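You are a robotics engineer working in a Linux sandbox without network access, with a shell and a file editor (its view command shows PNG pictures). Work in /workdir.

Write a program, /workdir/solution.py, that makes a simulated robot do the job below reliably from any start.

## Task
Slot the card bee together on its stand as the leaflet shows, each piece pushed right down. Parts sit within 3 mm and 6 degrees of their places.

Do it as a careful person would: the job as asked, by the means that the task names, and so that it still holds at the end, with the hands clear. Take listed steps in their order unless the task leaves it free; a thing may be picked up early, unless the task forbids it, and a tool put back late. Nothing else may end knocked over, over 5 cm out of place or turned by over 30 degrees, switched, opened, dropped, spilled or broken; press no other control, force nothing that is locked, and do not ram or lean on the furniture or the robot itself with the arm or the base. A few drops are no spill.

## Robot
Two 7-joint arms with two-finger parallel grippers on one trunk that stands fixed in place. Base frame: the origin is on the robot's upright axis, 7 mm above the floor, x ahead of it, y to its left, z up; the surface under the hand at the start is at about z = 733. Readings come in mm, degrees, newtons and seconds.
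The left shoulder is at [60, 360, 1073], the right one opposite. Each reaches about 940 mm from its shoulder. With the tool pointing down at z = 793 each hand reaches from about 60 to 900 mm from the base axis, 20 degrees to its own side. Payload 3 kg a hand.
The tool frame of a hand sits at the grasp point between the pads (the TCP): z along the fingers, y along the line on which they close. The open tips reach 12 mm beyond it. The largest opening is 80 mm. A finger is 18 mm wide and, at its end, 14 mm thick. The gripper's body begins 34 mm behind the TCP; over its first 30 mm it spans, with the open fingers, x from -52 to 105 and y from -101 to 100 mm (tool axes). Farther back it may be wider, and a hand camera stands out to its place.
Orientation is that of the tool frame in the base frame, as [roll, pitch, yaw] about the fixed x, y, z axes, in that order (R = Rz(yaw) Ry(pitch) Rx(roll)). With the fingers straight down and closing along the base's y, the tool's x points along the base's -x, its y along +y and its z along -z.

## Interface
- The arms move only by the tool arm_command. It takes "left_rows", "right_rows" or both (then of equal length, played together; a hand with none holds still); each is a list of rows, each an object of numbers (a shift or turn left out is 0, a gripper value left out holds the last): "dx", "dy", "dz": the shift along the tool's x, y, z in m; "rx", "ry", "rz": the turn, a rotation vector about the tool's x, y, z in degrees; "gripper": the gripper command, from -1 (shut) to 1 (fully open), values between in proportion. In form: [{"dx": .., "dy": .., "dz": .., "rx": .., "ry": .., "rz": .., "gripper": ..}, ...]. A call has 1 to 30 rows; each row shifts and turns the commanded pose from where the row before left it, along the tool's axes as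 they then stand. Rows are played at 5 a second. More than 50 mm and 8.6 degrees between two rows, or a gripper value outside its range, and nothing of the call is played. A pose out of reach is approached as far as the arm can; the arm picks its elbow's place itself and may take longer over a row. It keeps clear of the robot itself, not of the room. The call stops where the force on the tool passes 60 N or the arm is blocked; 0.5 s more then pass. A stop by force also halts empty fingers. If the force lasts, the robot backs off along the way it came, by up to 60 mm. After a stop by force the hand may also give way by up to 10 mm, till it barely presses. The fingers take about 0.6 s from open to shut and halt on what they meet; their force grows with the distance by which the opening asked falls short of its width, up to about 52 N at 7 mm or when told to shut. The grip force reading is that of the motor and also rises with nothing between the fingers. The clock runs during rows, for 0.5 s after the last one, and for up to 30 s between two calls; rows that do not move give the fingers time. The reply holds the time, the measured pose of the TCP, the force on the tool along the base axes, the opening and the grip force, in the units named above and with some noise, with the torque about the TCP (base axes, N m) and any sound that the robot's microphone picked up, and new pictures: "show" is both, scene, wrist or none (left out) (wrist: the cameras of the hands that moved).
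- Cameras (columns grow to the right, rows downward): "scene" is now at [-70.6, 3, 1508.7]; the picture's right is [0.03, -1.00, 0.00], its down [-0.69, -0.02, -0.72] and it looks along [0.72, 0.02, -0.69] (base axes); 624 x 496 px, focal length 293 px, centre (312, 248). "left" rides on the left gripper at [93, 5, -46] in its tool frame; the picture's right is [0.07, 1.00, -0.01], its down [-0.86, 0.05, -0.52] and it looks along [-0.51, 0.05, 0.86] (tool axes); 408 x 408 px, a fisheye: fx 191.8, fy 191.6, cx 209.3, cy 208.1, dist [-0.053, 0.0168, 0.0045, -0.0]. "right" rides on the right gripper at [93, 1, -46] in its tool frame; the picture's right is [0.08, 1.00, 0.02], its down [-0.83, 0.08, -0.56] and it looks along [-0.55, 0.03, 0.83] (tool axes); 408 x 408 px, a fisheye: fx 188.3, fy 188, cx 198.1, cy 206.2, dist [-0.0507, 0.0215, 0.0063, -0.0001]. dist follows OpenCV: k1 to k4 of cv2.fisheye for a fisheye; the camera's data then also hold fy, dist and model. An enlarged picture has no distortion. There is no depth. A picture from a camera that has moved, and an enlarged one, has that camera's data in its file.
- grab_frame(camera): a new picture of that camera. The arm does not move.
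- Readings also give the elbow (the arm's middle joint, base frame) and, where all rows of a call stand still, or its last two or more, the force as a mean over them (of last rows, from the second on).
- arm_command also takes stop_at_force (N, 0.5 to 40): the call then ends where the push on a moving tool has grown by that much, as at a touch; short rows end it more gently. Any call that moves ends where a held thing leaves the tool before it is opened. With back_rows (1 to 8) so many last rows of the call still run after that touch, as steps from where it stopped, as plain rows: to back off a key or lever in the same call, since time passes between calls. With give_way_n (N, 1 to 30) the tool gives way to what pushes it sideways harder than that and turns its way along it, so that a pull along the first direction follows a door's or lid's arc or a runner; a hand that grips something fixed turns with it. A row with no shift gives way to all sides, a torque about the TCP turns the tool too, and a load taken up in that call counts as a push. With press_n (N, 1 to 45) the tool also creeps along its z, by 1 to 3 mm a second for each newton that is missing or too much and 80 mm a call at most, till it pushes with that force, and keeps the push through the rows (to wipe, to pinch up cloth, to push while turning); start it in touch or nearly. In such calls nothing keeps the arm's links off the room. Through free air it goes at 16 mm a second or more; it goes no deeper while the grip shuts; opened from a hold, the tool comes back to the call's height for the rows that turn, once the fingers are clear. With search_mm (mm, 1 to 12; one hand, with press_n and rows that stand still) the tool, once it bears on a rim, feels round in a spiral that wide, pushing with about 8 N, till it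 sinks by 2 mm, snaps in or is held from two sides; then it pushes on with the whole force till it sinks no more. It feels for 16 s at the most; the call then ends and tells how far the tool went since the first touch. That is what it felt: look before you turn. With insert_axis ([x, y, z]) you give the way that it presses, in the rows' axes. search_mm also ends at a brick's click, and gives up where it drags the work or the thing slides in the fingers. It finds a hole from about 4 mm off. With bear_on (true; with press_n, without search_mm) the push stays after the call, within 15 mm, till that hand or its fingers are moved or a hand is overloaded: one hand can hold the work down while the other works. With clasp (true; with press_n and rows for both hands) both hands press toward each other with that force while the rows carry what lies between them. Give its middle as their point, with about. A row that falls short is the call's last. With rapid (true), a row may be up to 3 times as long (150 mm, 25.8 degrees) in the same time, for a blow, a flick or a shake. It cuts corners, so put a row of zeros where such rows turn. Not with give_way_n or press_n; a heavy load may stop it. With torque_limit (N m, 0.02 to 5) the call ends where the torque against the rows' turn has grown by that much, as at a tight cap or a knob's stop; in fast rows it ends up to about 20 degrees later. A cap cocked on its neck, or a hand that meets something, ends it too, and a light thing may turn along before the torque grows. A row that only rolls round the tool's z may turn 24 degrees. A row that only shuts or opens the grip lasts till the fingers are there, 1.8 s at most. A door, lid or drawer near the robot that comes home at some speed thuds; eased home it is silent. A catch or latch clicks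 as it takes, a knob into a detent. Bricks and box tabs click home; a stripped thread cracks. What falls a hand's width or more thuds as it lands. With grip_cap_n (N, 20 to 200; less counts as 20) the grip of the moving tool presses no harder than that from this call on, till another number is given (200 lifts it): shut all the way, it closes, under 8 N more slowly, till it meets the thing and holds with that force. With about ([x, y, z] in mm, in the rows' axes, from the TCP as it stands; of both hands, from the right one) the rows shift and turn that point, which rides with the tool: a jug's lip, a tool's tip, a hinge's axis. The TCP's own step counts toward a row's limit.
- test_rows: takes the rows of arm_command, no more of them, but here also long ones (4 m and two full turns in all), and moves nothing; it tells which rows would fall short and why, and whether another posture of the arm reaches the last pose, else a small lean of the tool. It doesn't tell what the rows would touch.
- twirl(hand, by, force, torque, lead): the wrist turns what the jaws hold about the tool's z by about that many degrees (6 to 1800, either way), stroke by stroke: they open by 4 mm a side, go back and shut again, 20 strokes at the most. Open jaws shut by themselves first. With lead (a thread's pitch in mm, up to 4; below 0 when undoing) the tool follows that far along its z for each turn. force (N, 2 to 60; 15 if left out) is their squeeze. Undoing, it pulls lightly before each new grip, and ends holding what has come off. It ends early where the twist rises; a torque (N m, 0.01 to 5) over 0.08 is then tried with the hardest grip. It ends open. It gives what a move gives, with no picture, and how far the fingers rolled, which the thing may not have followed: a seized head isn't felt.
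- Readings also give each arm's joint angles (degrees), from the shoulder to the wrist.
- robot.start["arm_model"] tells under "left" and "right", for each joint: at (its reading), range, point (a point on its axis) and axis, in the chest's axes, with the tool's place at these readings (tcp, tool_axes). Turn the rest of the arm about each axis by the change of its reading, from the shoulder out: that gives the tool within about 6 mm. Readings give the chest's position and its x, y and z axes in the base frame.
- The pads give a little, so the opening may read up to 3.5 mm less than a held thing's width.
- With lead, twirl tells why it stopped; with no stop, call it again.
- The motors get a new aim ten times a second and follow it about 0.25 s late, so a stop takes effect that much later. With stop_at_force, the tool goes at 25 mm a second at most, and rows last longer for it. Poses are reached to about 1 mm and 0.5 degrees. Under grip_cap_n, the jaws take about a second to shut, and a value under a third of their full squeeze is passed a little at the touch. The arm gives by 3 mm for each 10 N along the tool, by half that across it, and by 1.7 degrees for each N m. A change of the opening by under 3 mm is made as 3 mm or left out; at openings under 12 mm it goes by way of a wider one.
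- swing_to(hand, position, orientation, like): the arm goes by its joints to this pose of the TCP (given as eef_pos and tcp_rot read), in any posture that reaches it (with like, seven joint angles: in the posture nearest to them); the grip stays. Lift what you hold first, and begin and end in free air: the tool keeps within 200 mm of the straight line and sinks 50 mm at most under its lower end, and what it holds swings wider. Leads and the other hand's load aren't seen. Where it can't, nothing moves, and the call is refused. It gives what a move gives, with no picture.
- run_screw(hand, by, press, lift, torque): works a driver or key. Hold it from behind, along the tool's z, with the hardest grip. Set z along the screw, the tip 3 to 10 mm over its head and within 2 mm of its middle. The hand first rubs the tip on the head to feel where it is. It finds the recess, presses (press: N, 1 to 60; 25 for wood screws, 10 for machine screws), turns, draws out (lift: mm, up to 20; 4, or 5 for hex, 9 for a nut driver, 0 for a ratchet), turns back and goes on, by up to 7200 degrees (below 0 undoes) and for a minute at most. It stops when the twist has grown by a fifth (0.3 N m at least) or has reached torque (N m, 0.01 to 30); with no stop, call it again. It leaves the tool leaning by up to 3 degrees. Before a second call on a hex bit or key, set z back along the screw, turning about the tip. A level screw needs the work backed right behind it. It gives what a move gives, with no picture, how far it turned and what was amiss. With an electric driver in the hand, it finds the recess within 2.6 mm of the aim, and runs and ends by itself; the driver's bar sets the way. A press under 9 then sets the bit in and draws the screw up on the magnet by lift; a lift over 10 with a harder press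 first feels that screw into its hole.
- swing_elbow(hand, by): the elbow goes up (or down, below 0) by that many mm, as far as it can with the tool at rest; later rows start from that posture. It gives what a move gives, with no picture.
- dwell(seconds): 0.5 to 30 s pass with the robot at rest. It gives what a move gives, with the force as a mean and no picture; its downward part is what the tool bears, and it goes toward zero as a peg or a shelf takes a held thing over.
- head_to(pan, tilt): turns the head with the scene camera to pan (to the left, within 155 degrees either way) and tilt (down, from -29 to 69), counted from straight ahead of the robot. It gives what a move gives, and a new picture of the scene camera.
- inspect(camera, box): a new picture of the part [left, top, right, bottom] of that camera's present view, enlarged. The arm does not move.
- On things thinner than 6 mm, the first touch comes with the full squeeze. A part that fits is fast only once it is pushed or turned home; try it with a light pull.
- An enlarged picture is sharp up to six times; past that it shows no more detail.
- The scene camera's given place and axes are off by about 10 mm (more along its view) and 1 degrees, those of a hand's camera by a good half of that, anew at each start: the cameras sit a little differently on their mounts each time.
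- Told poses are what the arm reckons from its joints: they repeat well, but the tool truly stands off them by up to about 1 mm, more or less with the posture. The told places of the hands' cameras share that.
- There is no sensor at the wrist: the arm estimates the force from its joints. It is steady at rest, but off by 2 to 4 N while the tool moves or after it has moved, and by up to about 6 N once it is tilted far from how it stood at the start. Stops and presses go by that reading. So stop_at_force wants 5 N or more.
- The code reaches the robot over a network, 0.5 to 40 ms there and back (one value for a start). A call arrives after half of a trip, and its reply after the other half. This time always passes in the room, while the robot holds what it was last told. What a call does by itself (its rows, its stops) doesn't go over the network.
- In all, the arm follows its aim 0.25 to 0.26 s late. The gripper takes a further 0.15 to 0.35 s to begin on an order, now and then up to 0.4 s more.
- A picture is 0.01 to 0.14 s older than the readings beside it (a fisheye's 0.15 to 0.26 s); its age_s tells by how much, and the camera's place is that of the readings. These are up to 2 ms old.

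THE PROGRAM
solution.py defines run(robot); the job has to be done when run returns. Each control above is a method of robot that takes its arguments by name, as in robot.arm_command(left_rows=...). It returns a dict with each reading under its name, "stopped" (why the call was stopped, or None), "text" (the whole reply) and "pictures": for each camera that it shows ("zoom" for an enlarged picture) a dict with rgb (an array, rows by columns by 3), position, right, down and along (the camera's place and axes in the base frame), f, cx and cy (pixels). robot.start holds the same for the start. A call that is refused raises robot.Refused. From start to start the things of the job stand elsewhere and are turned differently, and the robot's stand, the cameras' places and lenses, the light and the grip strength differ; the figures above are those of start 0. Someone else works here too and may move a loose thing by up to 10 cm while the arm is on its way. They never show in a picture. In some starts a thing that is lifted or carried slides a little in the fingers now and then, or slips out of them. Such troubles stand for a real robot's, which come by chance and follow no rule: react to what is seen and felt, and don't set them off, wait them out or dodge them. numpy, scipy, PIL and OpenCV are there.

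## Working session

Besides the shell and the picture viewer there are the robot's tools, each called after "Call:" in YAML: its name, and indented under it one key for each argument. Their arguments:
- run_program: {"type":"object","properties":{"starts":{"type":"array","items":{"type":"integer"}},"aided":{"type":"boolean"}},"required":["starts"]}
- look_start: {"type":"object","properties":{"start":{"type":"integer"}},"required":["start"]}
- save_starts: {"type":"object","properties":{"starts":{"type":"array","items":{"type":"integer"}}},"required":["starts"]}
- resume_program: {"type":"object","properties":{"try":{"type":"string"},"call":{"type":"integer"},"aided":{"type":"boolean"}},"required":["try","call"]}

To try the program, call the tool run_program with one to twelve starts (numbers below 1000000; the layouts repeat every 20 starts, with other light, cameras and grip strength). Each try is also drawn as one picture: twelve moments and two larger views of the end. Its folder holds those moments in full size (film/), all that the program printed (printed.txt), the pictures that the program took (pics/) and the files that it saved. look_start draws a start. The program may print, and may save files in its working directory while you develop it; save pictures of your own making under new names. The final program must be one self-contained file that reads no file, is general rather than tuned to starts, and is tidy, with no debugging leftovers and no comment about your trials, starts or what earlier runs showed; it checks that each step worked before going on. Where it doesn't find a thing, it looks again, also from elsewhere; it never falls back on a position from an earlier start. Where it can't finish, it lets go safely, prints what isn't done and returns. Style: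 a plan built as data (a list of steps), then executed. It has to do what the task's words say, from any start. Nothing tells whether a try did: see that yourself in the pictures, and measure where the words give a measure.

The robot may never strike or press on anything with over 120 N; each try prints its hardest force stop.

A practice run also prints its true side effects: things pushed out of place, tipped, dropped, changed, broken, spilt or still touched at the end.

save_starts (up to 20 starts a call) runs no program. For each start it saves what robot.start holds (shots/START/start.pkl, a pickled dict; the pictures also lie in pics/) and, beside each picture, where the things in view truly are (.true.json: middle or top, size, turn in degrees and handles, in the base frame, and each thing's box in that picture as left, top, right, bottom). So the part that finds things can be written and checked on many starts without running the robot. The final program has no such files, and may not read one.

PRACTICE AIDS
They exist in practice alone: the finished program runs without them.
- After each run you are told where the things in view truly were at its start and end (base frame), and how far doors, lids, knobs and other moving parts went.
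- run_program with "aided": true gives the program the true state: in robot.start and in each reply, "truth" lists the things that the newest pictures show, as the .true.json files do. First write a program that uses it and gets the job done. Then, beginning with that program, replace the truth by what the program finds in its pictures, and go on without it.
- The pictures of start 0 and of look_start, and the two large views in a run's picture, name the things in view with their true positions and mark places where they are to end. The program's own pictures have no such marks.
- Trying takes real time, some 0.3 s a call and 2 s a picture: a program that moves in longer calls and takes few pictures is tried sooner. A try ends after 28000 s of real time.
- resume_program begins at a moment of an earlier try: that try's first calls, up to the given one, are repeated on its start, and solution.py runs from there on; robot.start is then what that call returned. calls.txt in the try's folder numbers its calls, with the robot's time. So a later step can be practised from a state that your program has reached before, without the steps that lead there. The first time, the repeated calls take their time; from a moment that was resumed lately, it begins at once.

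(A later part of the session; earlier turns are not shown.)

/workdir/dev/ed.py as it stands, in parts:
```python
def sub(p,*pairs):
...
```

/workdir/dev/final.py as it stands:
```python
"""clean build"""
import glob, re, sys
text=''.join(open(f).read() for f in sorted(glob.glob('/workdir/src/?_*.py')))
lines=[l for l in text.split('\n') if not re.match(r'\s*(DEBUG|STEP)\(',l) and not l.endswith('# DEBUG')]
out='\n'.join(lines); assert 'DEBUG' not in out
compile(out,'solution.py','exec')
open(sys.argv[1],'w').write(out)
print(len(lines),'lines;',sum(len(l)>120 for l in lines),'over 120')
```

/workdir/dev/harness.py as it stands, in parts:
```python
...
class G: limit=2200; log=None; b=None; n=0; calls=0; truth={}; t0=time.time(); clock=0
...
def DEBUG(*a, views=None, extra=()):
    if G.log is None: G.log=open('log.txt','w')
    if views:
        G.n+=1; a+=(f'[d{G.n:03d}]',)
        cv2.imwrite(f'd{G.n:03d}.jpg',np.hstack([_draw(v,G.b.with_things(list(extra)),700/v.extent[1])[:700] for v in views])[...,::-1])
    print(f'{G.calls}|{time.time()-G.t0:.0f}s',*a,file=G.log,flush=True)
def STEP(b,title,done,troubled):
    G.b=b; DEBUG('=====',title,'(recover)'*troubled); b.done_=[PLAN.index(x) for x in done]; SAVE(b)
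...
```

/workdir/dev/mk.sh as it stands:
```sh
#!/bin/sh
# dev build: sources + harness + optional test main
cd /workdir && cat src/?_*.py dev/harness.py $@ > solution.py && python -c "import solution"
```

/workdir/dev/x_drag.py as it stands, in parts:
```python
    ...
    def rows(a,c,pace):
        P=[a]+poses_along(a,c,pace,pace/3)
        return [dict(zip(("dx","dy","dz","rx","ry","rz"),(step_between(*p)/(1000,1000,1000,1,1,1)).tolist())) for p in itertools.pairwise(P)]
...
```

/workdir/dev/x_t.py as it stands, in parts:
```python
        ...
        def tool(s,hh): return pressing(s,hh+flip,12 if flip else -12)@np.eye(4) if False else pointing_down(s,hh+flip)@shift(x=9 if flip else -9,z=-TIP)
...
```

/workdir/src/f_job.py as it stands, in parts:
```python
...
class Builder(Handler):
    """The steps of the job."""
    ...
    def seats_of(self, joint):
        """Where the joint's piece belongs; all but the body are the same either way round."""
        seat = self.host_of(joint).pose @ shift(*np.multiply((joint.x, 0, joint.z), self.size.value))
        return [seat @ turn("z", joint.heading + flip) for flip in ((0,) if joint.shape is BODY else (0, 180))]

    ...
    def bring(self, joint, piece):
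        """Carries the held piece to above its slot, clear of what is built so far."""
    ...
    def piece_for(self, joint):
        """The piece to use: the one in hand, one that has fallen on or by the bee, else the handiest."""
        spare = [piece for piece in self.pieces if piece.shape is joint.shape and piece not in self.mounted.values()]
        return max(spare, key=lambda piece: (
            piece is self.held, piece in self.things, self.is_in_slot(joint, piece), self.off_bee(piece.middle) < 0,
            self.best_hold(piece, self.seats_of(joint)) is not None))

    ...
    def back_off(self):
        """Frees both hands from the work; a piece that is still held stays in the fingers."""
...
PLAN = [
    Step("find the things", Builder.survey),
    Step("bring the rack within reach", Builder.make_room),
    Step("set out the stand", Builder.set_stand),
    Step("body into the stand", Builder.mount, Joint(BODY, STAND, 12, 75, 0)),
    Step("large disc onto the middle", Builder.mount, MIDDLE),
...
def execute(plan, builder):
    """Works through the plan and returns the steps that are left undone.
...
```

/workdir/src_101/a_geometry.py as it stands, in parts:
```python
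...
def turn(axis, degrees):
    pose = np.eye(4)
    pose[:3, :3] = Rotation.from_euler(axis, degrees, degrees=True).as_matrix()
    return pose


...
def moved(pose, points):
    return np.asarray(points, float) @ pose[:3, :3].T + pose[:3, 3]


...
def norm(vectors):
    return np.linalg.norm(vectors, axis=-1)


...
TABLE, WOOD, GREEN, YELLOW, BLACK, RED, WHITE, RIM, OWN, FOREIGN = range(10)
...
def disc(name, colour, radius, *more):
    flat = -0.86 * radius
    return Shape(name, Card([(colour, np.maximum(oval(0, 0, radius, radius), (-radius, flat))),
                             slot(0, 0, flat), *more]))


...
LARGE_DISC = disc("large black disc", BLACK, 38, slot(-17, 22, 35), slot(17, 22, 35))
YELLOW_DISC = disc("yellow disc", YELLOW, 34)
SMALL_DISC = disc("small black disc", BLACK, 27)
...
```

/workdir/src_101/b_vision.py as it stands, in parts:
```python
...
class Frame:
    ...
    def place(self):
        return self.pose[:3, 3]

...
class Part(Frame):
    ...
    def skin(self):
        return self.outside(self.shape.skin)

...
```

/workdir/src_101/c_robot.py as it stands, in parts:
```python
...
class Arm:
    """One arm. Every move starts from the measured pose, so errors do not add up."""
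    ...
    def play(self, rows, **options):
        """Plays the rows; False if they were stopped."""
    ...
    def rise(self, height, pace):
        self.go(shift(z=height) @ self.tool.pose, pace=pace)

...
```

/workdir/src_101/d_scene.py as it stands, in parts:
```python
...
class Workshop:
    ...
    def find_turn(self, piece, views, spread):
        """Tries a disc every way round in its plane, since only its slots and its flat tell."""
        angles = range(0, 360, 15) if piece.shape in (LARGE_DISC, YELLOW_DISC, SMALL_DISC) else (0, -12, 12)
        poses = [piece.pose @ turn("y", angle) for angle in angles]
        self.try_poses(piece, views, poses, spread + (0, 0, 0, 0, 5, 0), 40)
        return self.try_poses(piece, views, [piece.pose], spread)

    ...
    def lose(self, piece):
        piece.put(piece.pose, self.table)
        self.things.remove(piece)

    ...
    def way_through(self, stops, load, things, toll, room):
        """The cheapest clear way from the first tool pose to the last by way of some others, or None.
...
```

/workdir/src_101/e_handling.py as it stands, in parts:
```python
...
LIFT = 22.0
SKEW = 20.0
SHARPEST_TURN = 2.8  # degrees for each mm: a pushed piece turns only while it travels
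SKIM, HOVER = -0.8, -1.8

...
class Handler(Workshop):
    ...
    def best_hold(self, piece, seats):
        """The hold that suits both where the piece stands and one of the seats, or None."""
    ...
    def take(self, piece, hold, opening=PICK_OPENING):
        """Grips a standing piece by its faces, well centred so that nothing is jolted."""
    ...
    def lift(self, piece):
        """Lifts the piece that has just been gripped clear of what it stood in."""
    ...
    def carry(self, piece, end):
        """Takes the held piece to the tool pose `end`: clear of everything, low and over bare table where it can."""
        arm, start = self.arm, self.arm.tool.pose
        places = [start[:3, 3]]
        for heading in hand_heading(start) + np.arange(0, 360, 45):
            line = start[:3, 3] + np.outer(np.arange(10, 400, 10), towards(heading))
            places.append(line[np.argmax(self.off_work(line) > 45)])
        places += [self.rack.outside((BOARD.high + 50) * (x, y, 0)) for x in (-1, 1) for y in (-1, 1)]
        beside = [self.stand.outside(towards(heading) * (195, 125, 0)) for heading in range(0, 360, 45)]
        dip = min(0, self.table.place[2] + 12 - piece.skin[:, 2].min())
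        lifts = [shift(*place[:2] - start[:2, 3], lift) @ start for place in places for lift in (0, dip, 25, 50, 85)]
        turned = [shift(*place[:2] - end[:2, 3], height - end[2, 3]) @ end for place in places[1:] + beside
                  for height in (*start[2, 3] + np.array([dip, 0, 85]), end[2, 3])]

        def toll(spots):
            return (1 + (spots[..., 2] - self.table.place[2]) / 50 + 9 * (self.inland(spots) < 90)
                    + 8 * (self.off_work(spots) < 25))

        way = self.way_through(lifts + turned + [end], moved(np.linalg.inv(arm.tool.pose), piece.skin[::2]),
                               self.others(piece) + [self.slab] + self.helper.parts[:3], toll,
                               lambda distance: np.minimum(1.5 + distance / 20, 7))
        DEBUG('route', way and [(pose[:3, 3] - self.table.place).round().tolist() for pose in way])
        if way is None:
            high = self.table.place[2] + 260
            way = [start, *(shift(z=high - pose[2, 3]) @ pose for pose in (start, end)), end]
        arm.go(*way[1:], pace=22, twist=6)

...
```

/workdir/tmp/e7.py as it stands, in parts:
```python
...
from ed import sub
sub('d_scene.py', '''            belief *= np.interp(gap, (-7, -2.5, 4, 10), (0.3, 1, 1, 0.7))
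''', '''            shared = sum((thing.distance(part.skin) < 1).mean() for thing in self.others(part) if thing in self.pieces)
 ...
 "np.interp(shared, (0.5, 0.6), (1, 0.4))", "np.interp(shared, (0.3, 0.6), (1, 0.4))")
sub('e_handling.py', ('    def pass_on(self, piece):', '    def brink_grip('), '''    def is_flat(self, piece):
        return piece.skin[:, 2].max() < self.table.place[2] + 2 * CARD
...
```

View /workdir/tmp/m.png

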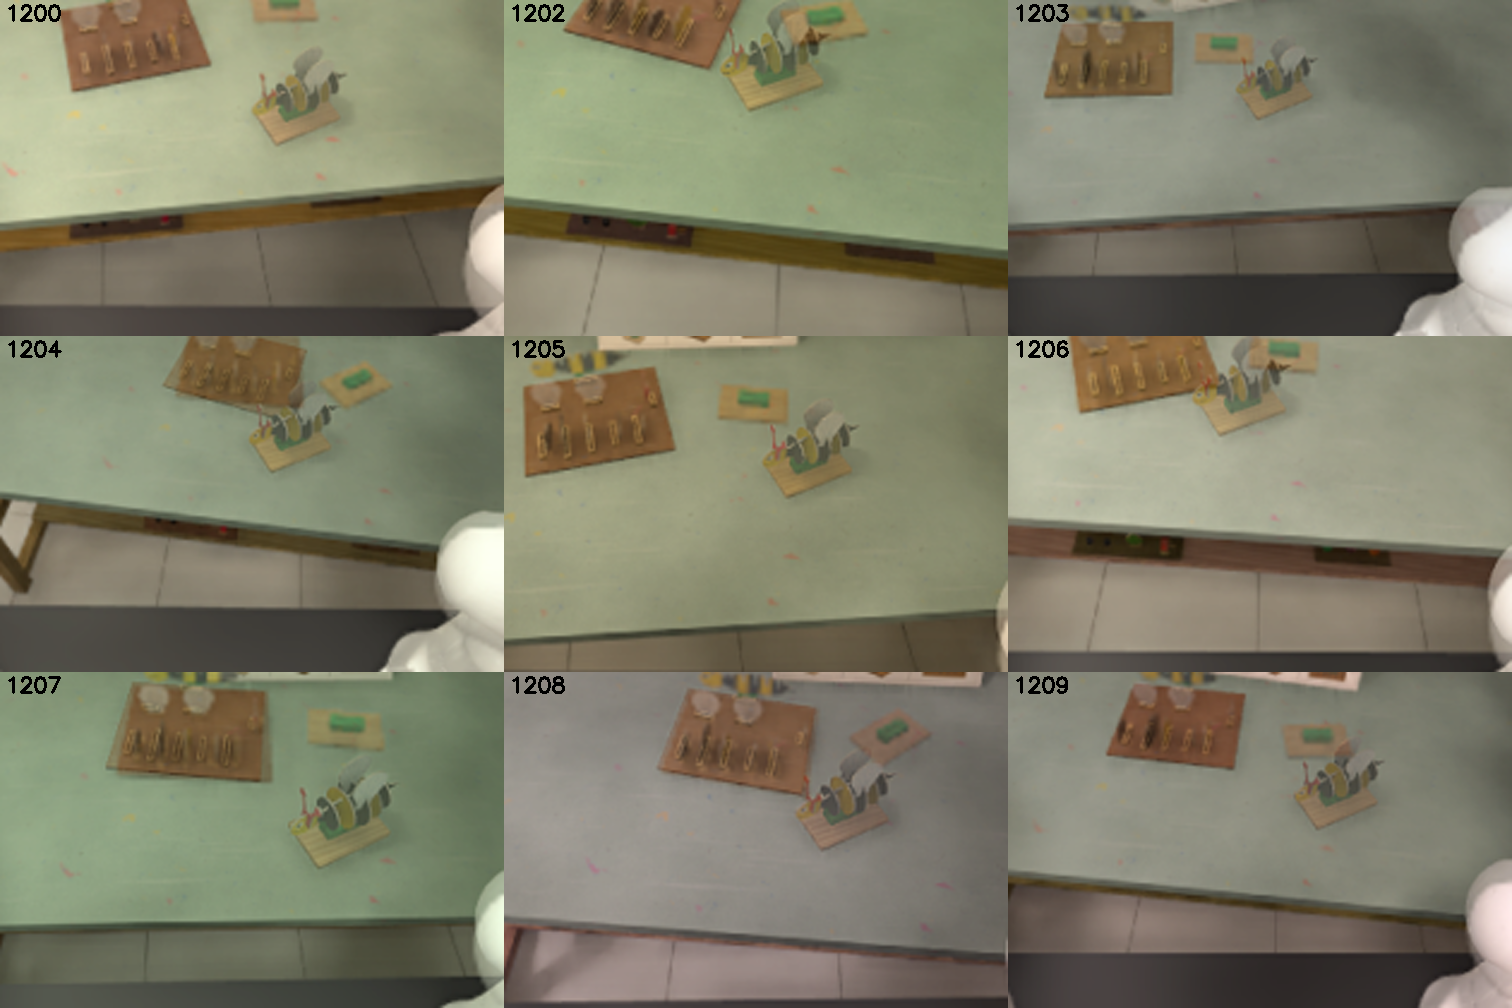

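```bash
cd /workdir && awk '$1>=240 && $1<=268' runs/101_start1201/calls.txt | sed 's/ s arm_command//; s/ s inspect/ i/' | tr '\n' ';'; grep -n "^def disc" -A12 src/a_geometry.py; grep -n "_DISC = " src/a_geometry.py; grep -l "was not found" runs/0[3-9]*/printed.txt runs/1*/printed.txt | xargs grep -c "was not found" | tr '\n' ' '; echo; cat runs/*/log.txt | grep INJECT | grep -c disc; cat runs/0[3-9]*/printed.txt runs/1*/printed.txt | grep "disc.*stopped on its way\|disc.*slipped" | wc -l
```

```text
240 343.8;241 343.8 i;242 346.4;243 347.3;244 348.0;245 349.6;246 350.3;247 350.3 i;248 352.1;249 352.8;250 354.9;251 357.8;252 358.7;253 362.8;254 364.5;255 365.8;256 366.9;257 367.9;258 367.9 i;259 368.3 i;260 371.9;261 374.0 s swing_to;262 374.9;263 374.9 i;264 378.0;265 378.9;266 378.9 i;267 381.6;268 382.5;283:def disc(name, colour, radius, *more):
284-    flat = -0.86 * radius
285-    return Shape(name, Card([(colour, np.maximum(oval(0, 0, radius, radius), (-radius, flat))),
286-                             slot(0, 0, flat), *more]))
287-
288-
289-def holder(x, y, length, across):
290-    """The rails and end blocks that hold one piece upright on the rack."""
291-    half = length / 2
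292-    spans = [((-half, half), (side * 2.3, side * 6.1)) for side in (-1, 1)]
293-    spans += [((side * half, side * (half + 3.5)), (-6.1, 6.1)) for side in (-1, 1)]
294-    return [Box(np.add(x, span[across]), np.add(y, span[1 - across]), (8, 20), WOOD, 5) for span in spans]
295-
304:LARGE_DISC = disc("large black disc", BLACK, 38, slot(-17, 22, 35), slot(17, 22, 35))
305:YELLOW_DISC = disc("yellow disc", YELLOW, 34)
306:SMALL_DISC = disc("small black disc", BLACK, 27)
runs/030_start212/printed.txt:6 runs/030_start215/printed.txt:6 runs/033_start415/printed.txt:1 runs/037_start415/printed.txt:7 runs/044_start415/printed.txt:1 runs/047_start515/printed.txt:1 runs/047_start517/printed.txt:2 runs/047_start518/printed.txt:5 runs/047_start519/printed.txt:10 runs/051_start716/printed.txt:7 runs/054_start806/printed.txt:12 runs/059_start908/printed.txt:1 runs/060_start919/printed.txt:1 runs/065_start908/printed.txt:1 runs/065_start919/printed.txt:1 runs/095_start1106/printed.txt:12 runs/101_start1201/printed.txt:15 
38
73
```

```bash
cd /workdir && cat > /tmp/x.py <<'E'
def MAIN(robot):
    s=robot.start
    print(s['left_eef_pos'],s['left_tcp_rot'],s.get('stopped'),[l for l in s['text'].split('\n') if 'heard' in l or 'row' in l])
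    for k in range(6):
        r=robot.grab_frame(camera='scene'); T=r['truth']; T=T['things'] if isinstance(T,dict) else T
        print(r.get('clock'),[(np.round(t['centre']).tolist(),t['yaw'],t['tilt']) for t in T if 'small' in t['name']])
        time.sleep(.2)
E
sh dev/mk.sh /tmp/x.py
```

```text
(no output)
```

Call:
resume_program:
  try: "101_start1201"
  call: 253
  aided: true

```text
start 1201: the program ran to its end; ended at 364 s after 6 calls; force stops 0; side effects: bee rib0 on the floor; picture: runs/102_start1201/film.png
truly, at the start (base frame, mm): bee stand middle [718.0, -176.0, 765.0], turned -139.0 degrees; card bee body middle [787.0, 164.0, 800.0], turned -77.0 degrees; small black card disc middle [617.0, 219.0, 782.0], turned 103.0 degrees; yellow card disc middle [639.0, 143.0, 788.0], turned 108.0 degrees; large black card disc middle [627.0, 176.0, 792.0], turned 103.0 degrees; yellow card disc middle [657.0, 47.0, 788.0], turned 103.0 degrees; small black card disc middle [647.0, 90.0, 782.0], turned 103.0 degrees; card wing middle [714.0, 221.0, 797.0], turned -77.0 degrees; card wing middle [733.0, 140.0, 797.0], turned -77.0 degrees; card feeler piece middle [735.0, 22.0, 787.0], turned -75.0 degrees; bee parts rack middle [699.0, 133.0, 761.0], turned -77.0 degrees
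truly, at the end (base frame, mm): bee stand middle [501.0, -180.0, 765.0], turned -65.0 degrees; card bee body middle [501.0, -179.0, 806.0], turned -65.0 degrees; small black card disc middle [812.0, 498.0, 34.0], turned 119.0 degrees; yellow card disc middle [496.0, -169.0, 825.0], turned -66.0 degrees; large black card disc middle [506.0, -191.0, 825.0], turned 117.0 degrees; yellow card disc middle [516.0, -212.0, 825.0], turned -65.0 degrees; small black card disc middle [648.0, 88.0, 782.0], turned 104.0 degrees; card wing middle [714.0, 220.0, 797.0], turned -76.0 degrees; card wing middle [733.0, 139.0, 797.0], turned -76.0 degrees; card feeler piece middle [736.0, 21.0, 787.0], turned -75.0 degrees
[489.2, 615.7, 985.6] [179.9, 0.3, -179.9] None []
None [([812.0, 498.0, 34.0], 119.0, 0), ([648.0, 88.0, 782.0], 104.0, 0)]
None [([812.0, 498.0, 34.0], 119.0, 0), ([648.0, 88.0, 782.0], 104.0, 0)]
None [([812.0, 498.0, 34.0], 119.0, 0), ([648.0, 88.0, 782.0], 104.0, 0)]
None [([812.0, 498.0, 34.0], 119.0, 0), ([648.0, 88.0, 782.0], 104.0, 0)]
None [([812.0, 498.0, 34.0], 119.0, 0), ([648.0, 88.0, 782.0], 104.0, 0)]
None [([812.0, 498.0, 34.0], 119.0, 0), ([648.0, 88.0, 782.0], 104.0, 0)]
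```

```bash
cd /workdir && cp tmp/clean_101.py solution.py
```

```text
(no output)
```

```bash
cd /workdir && sed -i 's/range(6)/range(9)/; s/if .small. in t\[.name.\]\]/if "small" in t["name"]][:1]/' /tmp/x.py && sh dev/mk.sh /tmp/x.py
```

```text
(no output)
```

Call:
resume_program:
  try: "101_start1201"
  call: 248
  aided: true

```text
start 1201: the program ran to its end; ended at 354 s after 9 calls; force stops 0; side effects: bee rib0 on the floor; picture: runs/103_start1201/film.png
truly, at the start (base frame, mm): bee stand middle [718.0, -176.0, 765.0], turned -139.0 degrees; card bee body middle [787.0, 164.0, 800.0], turned -77.0 degrees; small black card disc middle [617.0, 219.0, 782.0], turned 103.0 degrees; yellow card disc middle [639.0, 143.0, 788.0], turned 108.0 degrees; large black card disc middle [627.0, 176.0, 792.0], turned 103.0 degrees; yellow card disc middle [657.0, 47.0, 788.0], turned 103.0 degrees; small black card disc middle [647.0, 90.0, 782.0], turned 103.0 degrees; card wing middle [714.0, 221.0, 797.0], turned -77.0 degrees; card wing middle [733.0, 140.0, 797.0], turned -77.0 degrees; card feeler piece middle [735.0, 22.0, 787.0], turned -75.0 degrees; bee parts rack middle [699.0, 133.0, 761.0], turned -77.0 degrees
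truly, at the end (base frame, mm): bee stand middle [501.0, -180.0, 765.0], turned -65.0 degrees; card bee body middle [501.0, -179.0, 806.0], turned -65.0 degrees; small black card disc middle [539.0, 346.0, 40.0], turned 119.0 degrees; yellow card disc middle [496.0, -169.0, 825.0], turned -66.0 degrees; large black card disc middle [506.0, -191.0, 825.0], turned 117.0 degrees; yellow card disc middle [516.0, -212.0, 825.0], turned -65.0 degrees; small black card disc middle [648.0, 88.0, 782.0], turned 104.0 degrees; card wing middle [714.0, 220.0, 797.0], turned -76.0 degrees; card wing middle [733.0, 139.0, 797.0], turned -76.0 degrees; card feeler piece middle [736.0, 21.0, 787.0], turned -75.0 degrees; bee parts rack middle [700.0, 131.0, 761.0], turned -76.0 degrees
[527.5, 193.9, 828.2] [-179.9, 0.2, -166.3] stopped in row 5 (left hand): the held thing left the tool; the commanded pose is now the measured one ['stopped in row 5 (left hand): the held thing left the tool; the commanded pose is now the measured one']
None [([421.0, 167.0, 776.0], 104.0, 13)]
None [([399.0, 162.0, 777.0], 104.0, 48)]
None [([374.0, 156.0, 775.0], 104.0, 103)]
None [([340.0, 148.0, 774.0], 104.0, 176)]
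None [([308.0, 141.0, 774.0], 103.0, 100)]
None [([246.0, 142.0, 550.0], 86.0, 16)]
None [([246.0, 181.0, 49.0], 125.0, 16)]
None [([411.0, 275.0, 44.0], 119.0, 69)]
None [([535.0, 344.0, 40.0], 119.0, 23)]
```

```bash
cd /workdir && cp tmp/clean_101.py solution.py
```

```text
(no output)
```

```bash
cd /workdir && python - <<'E'
import sys; sys.path.insert(0,'dev')
from ed import sub
sub('a_geometry.py','''SMALL_DISC = disc("small black disc", BLACK, 27)
''','''SMALL_DISC = disc("small black disc", BLACK, 27)
DISCS = LARGE_DISC, YELLOW_DISC, SMALL_DISC
''')
sub('d_scene.py','piece.shape in (LARGE_DISC, YELLOW_DISC, SMALL_DISC)','piece.shape in DISCS')
sub('e_handling.py',
'''SKEW = 20.0
''','''SKEW = 20.0
HEEL = 12.0  # a disc is carried aslant, so that it topples if it falls and does not roll off the table
''',
'''        way = self.way_through(lifts + turned + [end], moved(np.linalg.inv(arm.tool.pose), piece.skin[::2]),
''','''        stops = [start, *(lifts + turned) @ turn("x", HEEL * (piece.shape in DISCS)), end]
        way = self.way_through(stops, moved(np.linalg.inv(start), piece.skin[::2]),
''')
E
cat > dev/x_drop.py <<'E'
def MAIN(robot):
    global HEEL
    seed=int(abs(sum(robot.start['left_eef_pos']))*10); rnd=np.random.default_rng(seed)
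    b=Builder(robot); execute(PLAN[:4],b); play=Arm.play; out=[]
    def discs():
        T=robot.grab_frame(camera='scene')['truth']; T=T['things'] if isinstance(T,dict) else T
        return np.array([t['centre'] for t in T if 'disc' in t['name']])
    def faulty(s,rows,**o):
        Arm.play=play; k=rnd.integers(0,min(len(rows),27)); G.k=f'{k}/{len(rows)}'
        play(s,rows[:k]+[dict(rows[k],gripper=-0.7)]+rows[k+1:k+4]); return False
    for n,st in enumerate(PLAN[4:9]):
        HEEL=12*((n+seed)%2)
        try:
            p=b.piece_for(st.joint); b.take(p,b.best_hold(p,b.seats_of(st.joint))); b.lift(p); before=discs()
            Arm.play=faulty
            try: b.bring(st.joint,p)
            except Trouble: pass
            at=p.middle; b.lose(p); robot.dwell(seconds=4); b.arm.rise(120,30); after=discs()
            new=[a for a in after if norm(before-a).min()>6]
            far=max([norm((a-at)[:2]) if a[2]>700 else 999 for a in new],default=-1)
            out.append(f'H{HEEL} {G.k} z{at[2]-b.table.place[2]:.0f} d{far:.0f}'+'*'*(len(new)>1))
        except Exception as e:
            Arm.play=play; out.append('skip'); DEBUG(traceback.format_exc()); b.back_off()
    print('; '.join(out))
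E
sh dev/mk.sh dev/x_drop.py; sed -n '/def carry/,/arm.go/p' src/e_handling.py
```

```text
    def carry(self, piece, end):
        """Takes the held piece to the tool pose `end`: clear of everything, low and over bare table where it can."""
        arm, start = self.arm, self.arm.tool.pose
        places = [start[:3, 3]]
        for heading in hand_heading(start) + np.arange(0, 360, 45):
            line = start[:3, 3] + np.outer(np.arange(10, 400, 10), towards(heading))
            places.append(line[np.argmax(self.off_work(line) > 45)])
        places += [self.rack.outside((BOARD.high + 50) * (x, y, 0)) for x in (-1, 1) for y in (-1, 1)]
        beside = [self.stand.outside(towards(heading) * (195, 125, 0)) for heading in range(0, 360, 45)]
        dip = min(0, self.table.place[2] + 12 - piece.skin[:, 2].min())
        lifts = [shift(*place[:2] - start[:2, 3], lift) @ start for place in places for lift in (0, dip, 25, 50, 85)]
        turned = [shift(*place[:2] - end[:2, 3], height - end[2, 3]) @ end for place in places[1:] + beside
                  for height in (*start[2, 3] + np.array([dip, 0, 85]), end[2, 3])]

        def toll(spots):
            return (1 + (spots[..., 2] - self.table.place[2]) / 50 + 9 * (self.inland(spots) < 90)
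                    + 8 * (self.off_work(spots) < 25))

        stops = [start, *(lifts + turned) @ turn("x", HEEL * (piece.shape in DISCS)), end]
        way = self.way_through(stops, moved(np.linalg.inv(start), piece.skin[::2]),
                               self.others(piece) + [self.slab] + self.helper.parts[:3], toll,
                               lambda distance: np.minimum(1.5 + distance / 20, 7))
        DEBUG('route', way and [(pose[:3, 3] - self.table.place).round().tolist() for pose in way])
        if way is None:
            high = self.table.place[2] + 260
            way = [start, *(shift(z=high - pose[2, 3]) @ pose for pose in (start, end)), end]
        arm.go(*way[1:], pace=22, twist=6)
```

Call:
run_program:
  starts: [1200,1201,1205,1209,1111,1113,1116,1117,1118,1101]
  aided: true

```text
start 1200: the program ran to its end; ended at 328 s after 207 calls; force stops 0; side effects: none; picture: runs/104_start1200/film.png
truly, at the start (base frame, mm): bee stand middle [772.0, -199.0, 748.0], turned -87.0 degrees; card bee body middle [773.0, 155.0, 782.0], turned -80.0 degrees; small black card disc middle [597.0, 191.0, 764.0], turned 106.0 degrees; yellow card disc middle [620.0, 110.0, 770.0], turned 106.0 degrees; large black card disc middle [608.0, 150.0, 774.0], turned 106.0 degrees; yellow card disc middle [643.0, 28.0, 770.0], turned 106.0 degrees; small black card disc middle [638.0, 57.0, 764.0], turned 113.0 degrees; card wing middle [690.0, 198.0, 779.0], turned -74.0 degrees; card wing middle [711.0, 121.0, 779.0], turned -74.0 degrees; card feeler piece middle [717.0, 16.0, 770.0], turned -79.0 degrees; bee parts rack middle [679.0, 112.0, 744.0], turned -74.0 degrees; bee leaflet middle [988.0, -88.0, 866.0], turned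 -85.0 degrees; crimper frame middle [943.0, -225.0, 1417.0], turned -84.0 degrees
truly, at the end (base frame, mm): bee stand middle [491.0, -189.0, 748.0], turned -65.0 degrees; card bee body middle [489.0, -189.0, 788.0], turned -65.0 degrees; small black card disc middle [529.0, 17.0, 736.0], turned 88.0 degrees; yellow card disc middle [576.0, -118.0, 734.0], turned -167.0 degrees; large black card disc middle [528.0, 68.0, 734.0], turned -147.0 degrees; yellow card disc middle [654.0, -87.0, 763.0], turned 127.0 degrees; small black card disc middle [552.0, -251.0, 742.0], turned -65.0 degrees; card wing middle [690.0, 198.0, 779.0], turned -75.0 degrees; card wing middle [711.0, 120.0, 779.0], turned -74.0 degrees; card feeler piece middle [717.0, 16.0, 770.0], turned -79.0 degrees
H0 5/24 z46 d21; H12 24/47 z110 d38; H0 8/38 z61 d14; H12 12/25 z49 d90; H0 19/22 z141 d38

start 1201: the program ran to its end; ended at 323 s after 202 calls; force stops 0; side effects: none; picture: runs/104_start1201/film.png
truly, at the start (base frame, mm): bee stand middle [718.0, -176.0, 765.0], turned -139.0 degrees; card bee body middle [787.0, 164.0, 800.0], turned -77.0 degrees; small black card disc middle [617.0, 219.0, 782.0], turned 103.0 degrees; yellow card disc middle [639.0, 143.0, 788.0], turned 108.0 degrees; large black card disc middle [627.0, 176.0, 792.0], turned 103.0 degrees; yellow card disc middle [657.0, 47.0, 788.0], turned 103.0 degrees; small black card disc middle [647.0, 90.0, 782.0], turned 103.0 degrees; card wing middle [714.0, 221.0, 797.0], turned -77.0 degrees; card wing middle [733.0, 140.0, 797.0], turned -77.0 degrees; card feeler piece middle [735.0, 22.0, 787.0], turned -75.0 degrees; bee parts rack middle [699.0, 133.0, 761.0],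 turned -77.0 degrees
truly, at the end (base frame, mm): bee stand middle [500.0, -179.0, 765.0], turned -66.0 degrees; card bee body middle [500.0, -178.0, 806.0], turned -66.0 degrees; small black card disc middle [544.0, 68.0, 751.0], turned 110.0 degrees; yellow card disc middle [590.0, 109.0, 763.0], turned -154.0 degrees; large black card disc middle [807.0, -73.0, 751.0], turned -145.0 degrees; yellow card disc middle [659.0, -76.0, 780.0], turned 128.0 degrees; small black card disc middle [427.0, 35.0, 774.0], turned 103.0 degrees; card wing middle [713.0, 221.0, 797.0], turned -76.0 degrees; card wing middle [733.0, 140.0, 797.0], turned -77.0 degrees; card feeler piece middle [736.0, 22.0, 787.0], turned -75.0 degrees; bee parts rack middle [700.0, 132.0, 761.0], turned -76.0 degrees
H0 21/24 z154 d323; H12 2/48 z43 d37; H0 9/38 z66 d13; H12 10/27 z55 d48; H0 2/23 z55 d139

start 1205: the program ran to its end; ended at 315 s after 202 calls; force stops 0; side effects: none; picture: runs/104_start1205/film.png
truly, at the start (base frame, mm): bee stand middle [646.0, -96.0, 747.0], turned -96.0 degrees; card bee body middle [696.0, 231.0, 780.0], turned -76.0 degrees; small black card disc middle [542.0, 269.0, 762.0], turned 89.0 degrees; yellow card disc middle [554.0, 200.0, 769.0], turned 104.0 degrees; large black card disc middle [544.0, 241.0, 772.0], turned 104.0 degrees; yellow card disc middle [582.0, 108.0, 769.0], turned 99.0 degrees; small black card disc middle [570.0, 148.0, 762.0], turned 98.0 degrees; card wing middle [626.0, 285.0, 777.0], turned -76.0 degrees; card wing middle [644.0, 208.0, 777.0], turned -76.0 degrees; card feeler piece middle [654.0, 107.0, 768.0], turned 108.0 degrees; bee parts rack middle [613.0, 200.0, 743.0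], turned -76.0 degrees; crimper frame middle [835.0, -132.0, 1412.0], turned -86.0 degrees
truly, at the end (base frame, mm): bee stand middle [501.0, -180.0, 747.0], turned -65.0 degrees; card bee body middle [501.0, -179.0, 786.0], turned -65.0 degrees; small black card disc middle [489.0, -85.0, 733.0], turned 126.0 degrees; yellow card disc middle [478.0, 152.0, 733.0], turned 117.0 degrees; large black card disc middle [510.0, 12.0, 733.0], turned 165.0 degrees; yellow card disc middle [607.0, 9.0, 733.0], turned 134.0 degrees; small black card disc middle [588.0, -159.0, 755.0], turned 115.0 degrees; card wing middle [625.0, 285.0, 777.0], turned -76.0 degrees; card wing middle [644.0, 208.0, 777.0], turned -76.0 degrees; card feeler piece middle [654.0, 107.0, 768.0], turned 108.0 degrees; bee leaflet middle [907.0, 16.0, 864.0], turned -87.0 degrees
H0 13/32 z43 d24; H12 7/31 z41 d95; H0 3/20 z46 d36; H12 25/29 z139 d64; H0 21/28 z107 d42

start 1209: the program ran to its end; ended at 302 s after 204 calls; force stops 0; side effects: none; picture: runs/104_start1209/film.png
truly, at the start (base frame, mm): bee stand middle [597.0, -219.0, 763.0], turned -88.0 degrees; card bee body middle [749.0, 76.0, 798.0], turned -99.0 degrees; small black card disc middle [608.0, 200.0, 779.0], turned -101.0 degrees; yellow card disc middle [598.0, 102.0, 786.0], turned 81.0 degrees; large black card disc middle [598.0, 133.0, 789.0], turned 71.0 degrees; yellow card disc middle [585.0, 16.0, 786.0], turned 81.0 degrees; small black card disc middle [598.0, 46.0, 779.0], turned 94.0 degrees; card wing middle [702.0, 156.0, 795.0], turned -99.0 degrees; card wing middle [689.0, 74.0, 795.0], turned -99.0 degrees; card feeler piece middle [648.0, -36.0, 785.0], turned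 -99.0 degrees; bee parts rack middle [656.0, 79.0, 759.0], turned -99.0 degrees; bee leaflet middle [897.0, -155.0, 880.0], turned -102.0 degrees
truly, at the end (base frame, mm): bee stand middle [441.0, -230.0, 763.0], turned -65.0 degrees; card bee body middle [441.0, -229.0, 804.0], turned -65.0 degrees; small black card disc middle [509.0, 145.0, 750.0], turned 76.0 degrees; yellow card disc middle [520.0, 88.0, 753.0], turned 171.0 degrees; large black card disc middle [519.0, 204.0, 749.0], turned 62.0 degrees; yellow card disc middle [572.0, -72.0, 753.0], turned -99.0 degrees; small black card disc middle [593.0, 3.0, 765.0], turned -99.0 degrees; card wing middle [702.0, 156.0, 795.0], turned -99.0 degrees; card wing middle [689.0, 74.0, 795.0], turned -99.0 degrees; card feeler piece middle [648.0, -36.0, 785.0], turned -99.0 degrees; bee parts rack middle [656.0, 79.0, 759.0], turned -99.0 degrees; bee leaflet middle [897.0, -155.0, 880.0], turned -102.0 degrees
H12 2/29 z46 d69; H0 6/30 z53 d47; H12 2/17 z43 d26; H0 5/28 z36 d15; H12 0/19 z54 d38

start 1111: the program ran to its end; ended at 318 s after 202 calls; force stops 0; side effects: none; picture: runs/104_start1111/film.png
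truly, at the start (base frame, mm): bee stand middle [672.0, -213.0, 756.0], turned -95.0 degrees; card bee body middle [736.0, 70.0, 790.0], turned -99.0 degrees; small black card disc middle [597.0, 170.0, 772.0], turned 93.0 degrees; yellow card disc middle [586.0, 97.0, 778.0], turned 81.0 degrees; large black card disc middle [593.0, 140.0, 782.0], turned 81.0 degrees; yellow card disc middle [584.0, 19.0, 778.0], turned 83.0 degrees; small black card disc middle [578.0, 65.0, 772.0], turned 78.0 degrees; card wing middle [690.0, 150.0, 787.0], turned -99.0 degrees; card wing middle [677.0, 68.0, 787.0], turned -99.0 degrees; card feeler piece middle [637.0, -50.0, 778.0], turned 72.0 degrees; bee parts rack middle [644.0, 73.0, 752.0], turned -99.0 degrees; bee leaflet middle [912.0, -143.0, 873.0], turned -94.0 degrees
truly, at the end (base frame, mm): bee stand middle [440.0, -229.0, 756.0], turned -66.0 degrees; card bee body middle [440.0, -228.0, 796.0], turned -65.0 degrees; small black card disc middle [307.0, -69.0, 764.0], turned 93.0 degrees; yellow card disc middle [549.0, -167.0, 741.0], turned -169.0 degrees; large black card disc middle [466.0, 25.0, 741.0], turned 159.0 degrees; yellow card disc middle [668.0, -201.0, 741.0], turned 168.0 degrees; small black card disc middle [519.0, -178.0, 744.0], turned 14.0 degrees; card wing middle [690.0, 150.0, 787.0], turned -99.0 degrees; card wing middle [677.0, 68.0, 787.0], turned -99.0 degrees; card feeler piece middle [637.0, -50.0, 778.0], turned 72.0 degrees; bee parts rack middle [644.0, 73.0, 752.0], turned -99.0 degrees; bee leaflet middle [912.0, -143.0, 873.0], turned -94.0 degrees
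H12 12/32 z45 d104; H0 19/30 z73 d11; H12 13/17 z151 d220; H0 16/25 z115 d157; H12 25/33 z99 d50

start 1113: the program ran to its end; ended at 307 s after 197 calls; force stops 0; side effects: none; picture: runs/104_start1113/film.png
truly, at the start (base frame, mm): bee stand middle [629.0, -161.0, 747.0], turned -76.0 degrees; card bee body middle [686.0, 142.0, 781.0], turned -78.0 degrees; small black card disc middle [528.0, 175.0, 763.0], turned 110.0 degrees; yellow card disc middle [549.0, 105.0, 769.0], turned 119.0 degrees; large black card disc middle [542.0, 136.0, 773.0], turned 110.0 degrees; yellow card disc middle [585.0, 4.0, 769.0], turned 103.0 degrees; small black card disc middle [565.0, 66.0, 763.0], turned 110.0 degrees; card wing middle [620.0, 189.0, 778.0], turned -70.0 degrees; card wing middle [647.0, 114.0, 778.0], turned -70.0 degrees; card feeler piece middle [656.0, 13.0, 769.0], turned 112.0 degrees; bee parts rack middle [616.0, 103.0, 743.0], turned -70.0 degrees; bee leaflet middle [896.0, -116.0, 865.0], turned -93.0 degrees; crimper frame middle [840.0, -218.0, 1413.0], turned -88.0 degrees; top plate middle [805.0, -412.0, 1377.0], turned -88.0 degrees
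truly, at the end (base frame, mm): bee stand middle [450.0, -221.0, 747.0], turned -65.0 degrees; card bee body middle [449.0, -220.0, 787.0], turned -65.0 degrees; small black card disc middle [526.0, 174.0, 763.0], turned 110.0 degrees; yellow card disc middle [510.0, -17.0, 738.0], turned 159.0 degrees; large black card disc middle [510.0, -66.0, 734.0], turned 159.0 degrees; yellow card disc middle [532.0, -157.0, 734.0], turned -75.0 degrees; small black card disc middle [527.0, -186.0, 736.0], turned 96.0 degrees; card wing middle [620.0, 188.0, 778.0], turned -70.0 degrees; card wing middle [648.0, 114.0, 778.0], turned -70.0 degrees; card feeler piece middle [657.0, 13.0, 769.0], turned 112.0 degrees
H12 12/49 z80 d28; H0 7/45 z50 d30; H12 24/37 z117 d54; skip; H12 18/24 z120 d67

start 1116: the program ran to its end; ended at 312 s after 203 calls; force stops 0; side effects: none; picture: runs/104_start1116/film.png
truly, at the start (base frame, mm): bee stand middle [676.0, -115.0, 746.0], turned -70.0 degrees; card bee body middle [744.0, 213.0, 782.0], turned -78.0 degrees; small black card disc middle [580.0, 285.0, 763.0], turned 97.0 degrees; yellow card disc middle [591.0, 186.0, 770.0], turned -78.0 degrees; large black card disc middle [575.0, 238.0, 773.0], turned 97.0 degrees; yellow card disc middle [604.0, 89.0, 770.0], turned 102.0 degrees; small black card disc middle [608.0, 132.0, 763.0], turned 95.0 degrees; card wing middle [671.0, 273.0, 779.0], turned -78.0 degrees; card wing middle [688.0, 191.0, 779.0], turned -78.0 degrees; card feeler piece middle [681.0, 61.0, 769.0], turned 110.0 degrees; bee parts rack middle [654.0, 184.0, 743.0], turned -78.0 degrees; bee leaflet middle [924.0, 4.0, 863.0], turned -82.0 degrees; crimper frame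 middle [899.0, -136.0, 1412.0], turned -84.0 degrees
truly, at the end (base frame, mm): bee stand middle [510.0, -171.0, 746.0], turned -65.0 degrees; card bee body middle [509.0, -171.0, 788.0], turned -65.0 degrees; small black card disc middle [567.0, 342.0, 732.0], turned 113.0 degrees; yellow card disc middle [555.0, -25.0, 732.0], turned -67.0 degrees; large black card disc middle [479.0, 260.0, 732.0], turned -166.0 degrees; yellow card disc middle [614.0, 41.0, 740.0], turned -116.0 degrees; small black card disc middle [599.0, -123.0, 732.0], turned 123.0 degrees; card wing middle [670.0, 274.0, 779.0], turned -78.0 degrees; card wing middle [687.0, 191.0, 779.0], turned -78.0 degrees; card feeler piece middle [681.0, 62.0, 769.0], turned 110.0 degrees; bee leaflet middle [950.0, -56.0, 863.0], turned -79.0 degrees
H12 2/31 z61 d71; H0 12/29 z48 d17; H12 0/39 z47 d25; H0 1/35 z37 d22; H12 13/20 z113 d67

start 1117: the program ran to its end; ended at 313 s after 203 calls; force stops 0; side effects: none; picture: runs/104_start1117/film.png
truly, at the start (base frame, mm): bee stand middle [597.0, -189.0, 748.0], turned -112.0 degrees; card bee body middle [771.0, 78.0, 785.0], turned -100.0 degrees; small black card disc middle [624.0, 206.0, 766.0], turned -104.0 degrees; yellow card disc middle [602.0, 116.0, 773.0], turned 76.0 degrees; large black card disc middle [613.0, 161.0, 776.0], turned 76.0 degrees; yellow card disc middle [579.0, 25.0, 773.0], turned 76.0 degrees; small black card disc middle [590.0, 71.0, 766.0], turned 76.0 degrees; card wing middle [717.0, 162.0, 782.0], turned -104.0 degrees; card wing middle [695.0, 77.0, 782.0], turned -104.0 degrees; card feeler piece middle [641.0, -36.0, 772.0], turned 76.0 degrees; bee parts rack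 middle [660.0, 85.0, 744.0], turned -104.0 degrees; bee leaflet middle [892.0, -199.0, 864.0], turned -98.0 degrees
truly, at the end (base frame, mm): bee stand middle [440.0, -220.0, 748.0], turned -65.0 degrees; card bee body middle [440.0, -219.0, 792.0], turned -65.0 degrees; small black card disc middle [492.0, -67.0, 739.0], turned -158.0 degrees; yellow card disc middle [539.0, -70.0, 735.0], turned -179.0 degrees; large black card disc middle [478.0, -76.0, 733.0], turned 15.0 degrees; yellow card disc middle [522.0, -171.0, 733.0], turned 118.0 degrees; small black card disc middle [490.0, -88.0, 741.0], turned -158.0 degrees; card wing middle [717.0, 162.0, 782.0], turned -104.0 degrees; card wing middle [695.0, 77.0, 782.0], turned -104.0 degrees; card feeler piece middle [641.0, -36.0, 772.0], turned 76.0 degrees; bee parts rack middle [660.0, 85.0, 744.0], turned -104.0 degrees; bee leaflet middle [892.0, -199.0, 864.0], turned -98.0 degrees
H0 18/34 z58 d37; H12 19/30 z93 d57; H0 8/16 z121 d33; H12 24/38 z53 d50; H0 12/28 z56 d45

start 1118: the program ran to its end; ended at 313 s after 200 calls; force stops 0; side effects: none; picture: runs/104_start1118/film.png
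truly, at the start (base frame, mm): bee stand middle [645.0, -124.0, 755.0], turned -62.0 degrees; card bee body middle [691.0, 213.0, 791.0], turned -73.0 degrees; small black card disc middle [517.0, 242.0, 772.0], turned 89.0 degrees; yellow card disc middle [540.0, 171.0, 779.0], turned -73.0 degrees; large black card disc middle [527.0, 214.0, 783.0], turned 107.0 degrees; yellow card disc middle [573.0, 76.0, 779.0], turned 111.0 degrees; small black card disc middle [553.0, 128.0, 772.0], turned -73.0 degrees; card wing middle [612.0, 266.0, 788.0], turned -73.0 degrees; card wing middle [637.0, 185.0, 788.0], turned -73.0 degrees; card feeler piece middle [642.0, 75.0, 778.0], turned 122.0 degrees; bee parts rack middle [603.0, 175.0, 751.0], turned -73.0 degrees; top plate middle [824.0, -354.0, 1384.0], turned -86.0 degrees; crimper frame middle [850.0, -159.0, 1421.0], turned -86.0 degrees; upper roller middle [894.0, -344.0, 1393.0], turned -43.0 degrees; crimper parts board middle [904.0, -416.0, 1380.0], turned -86.0 degrees; thumb nut middle [831.0, -478.0, 1376.0], turned -86.0 degrees
truly, at the end (base frame, mm): bee stand middle [501.0, -179.0, 755.0], turned -65.0 degrees; card bee body middle [500.0, -179.0, 797.0], turned -65.0 degrees; small black card disc middle [466.0, 49.0, 741.0], turned 161.0 degrees; yellow card disc middle [547.0, 173.0, 783.0], turned -73.0 degrees; large black card disc middle [392.0, -30.0, 741.0], turned 161.0 degrees; yellow card disc middle [569.0, -1.0, 771.0], turned -104.0 degrees; small black card disc middle [435.0, 66.0, 743.0], turned 149.0 degrees; card wing middle [611.0, 266.0, 788.0], turned -73.0 degrees; card wing middle [636.0, 185.0, 788.0], turned -73.0 degrees; card feeler piece middle [641.0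, 75.0, 778.0], turned 123.0 degrees; bee parts rack middle [602.0, 174.0, 751.0], turned -73.0 degrees
H12 15/32 z58 d88; H0 0/51 z61 d80; H12 23/45 z46 d9; H0 9/21 z103 d59; H12 7/29 z45 d82*

start 1101: the program ran to its end; ended at 309 s after 198 calls; force stops 0; side effects: none; picture: runs/104_start1101/film.png
truly, at the start (base frame, mm): bee stand middle [718.0, -176.0, 765.0], turned -139.0 degrees; card bee body middle [787.0, 164.0, 800.0], turned -77.0 degrees; small black card disc middle [617.0, 218.0, 782.0], turned 103.0 degrees; yellow card disc middle [639.0, 143.0, 788.0], turned 108.0 degrees; large black card disc middle [627.0, 176.0, 792.0], turned 103.0 degrees; yellow card disc middle [657.0, 47.0, 788.0], turned 103.0 degrees; small black card disc middle [647.0, 90.0, 782.0], turned 103.0 degrees; card wing middle [714.0, 221.0, 797.0], turned -77.0 degrees; card wing middle [733.0, 140.0, 797.0], turned -77.0 degrees; card feeler piece middle [735.0, 22.0, 787.0], turned -75.0 degrees; bee parts rack middle [699.0, 132.0, 761.0], turned -77.0 degrees
truly, at the end (base frame, mm): bee stand middle [499.0, -181.0, 765.0], turned -65.0 degrees; card bee body middle [499.0, -180.0, 806.0], turned -65.0 degrees; small black card disc middle [534.0, 228.0, 755.0], turned 13.0 degrees; yellow card disc middle [568.0, 45.0, 751.0], turned 143.0 degrees; large black card disc middle [577.0, -44.0, 751.0], turned -70.0 degrees; yellow card disc middle [644.0, -83.0, 780.0], turned 147.0 degrees; small black card disc middle [375.0, 23.0, 774.0], turned 104.0 degrees; card wing middle [714.0, 221.0, 797.0], turned -77.0 degrees; card wing middle [733.0, 140.0, 797.0], turned -77.0 degrees; card feeler piece middle [736.0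, 22.0, 787.0], turned -75.0 degrees; bee parts rack middle [700.0, 132.0, 761.0], turned -77.0 degrees
H0 12/24 z82 d21; H12 7/48 z53 d42; H0 12/38 z76 d19; H12 0/27 z54 d31; H0 1/23 z54 d190
```

```bash
cd /workdir && cp tmp/clean_101.py solution.py
```

```text
(no output)
```

```bash
cd /workdir && grep -A12 Traceback runs/104_start1113/log.txt | tail -5 | cut -c1-160; grep -c "route None" runs/104_*/log.txt | grep -v ":0"; python dev/final.py solution.py && python dev/lint.py solution.py && cp solution.py tmp/clean_105.py && rm -rf src_105 && cp -r src src_105; grep -c "DEBUG\|STEP(" solution.py; python -c "import solution"; diff tmp/clean_101.py solution.py
```

```text
    self.go(shift(z=height) @ self.tool.pose, pace=pace)
    ~~~~~~~^^^^^^^^^^^^^^^^^^^^^^^^^^^^^^^^^^^^^^^^^^^^^
  File "solution.py", line 829, in go
    raise Trouble(f"the {self.name} arm was stopped on its way")
<run_path>.Trouble: the left arm was stopped on its way
2479 lines; 0 over 120
0
306a307
> DISCS = LARGE_DISC, YELLOW_DISC, SMALL_DISC
1071c1072
<         angles = range(0, 360, 15) if piece.shape in (LARGE_DISC, YELLOW_DISC, SMALL_DISC) else (0, -12, 12)
---
>         angles = range(0, 360, 15) if piece.shape in DISCS else (0, -12, 12)
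1423a1425
> HEEL = 12.0  # a disc is carried aslant, so that it topples if it falls and does not roll off the table
1697c1699,1700
<         way = self.way_through(lifts + turned + [end], moved(np.linalg.inv(arm.tool.pose), piece.skin[::2]),
---
>         stops = [start, *(lifts + turned) @ turn("x", HEEL * (piece.shape in DISCS)), end]
>         way = self.way_through(stops, moved(np.linalg.inv(start), piece.skin[::2]),
```

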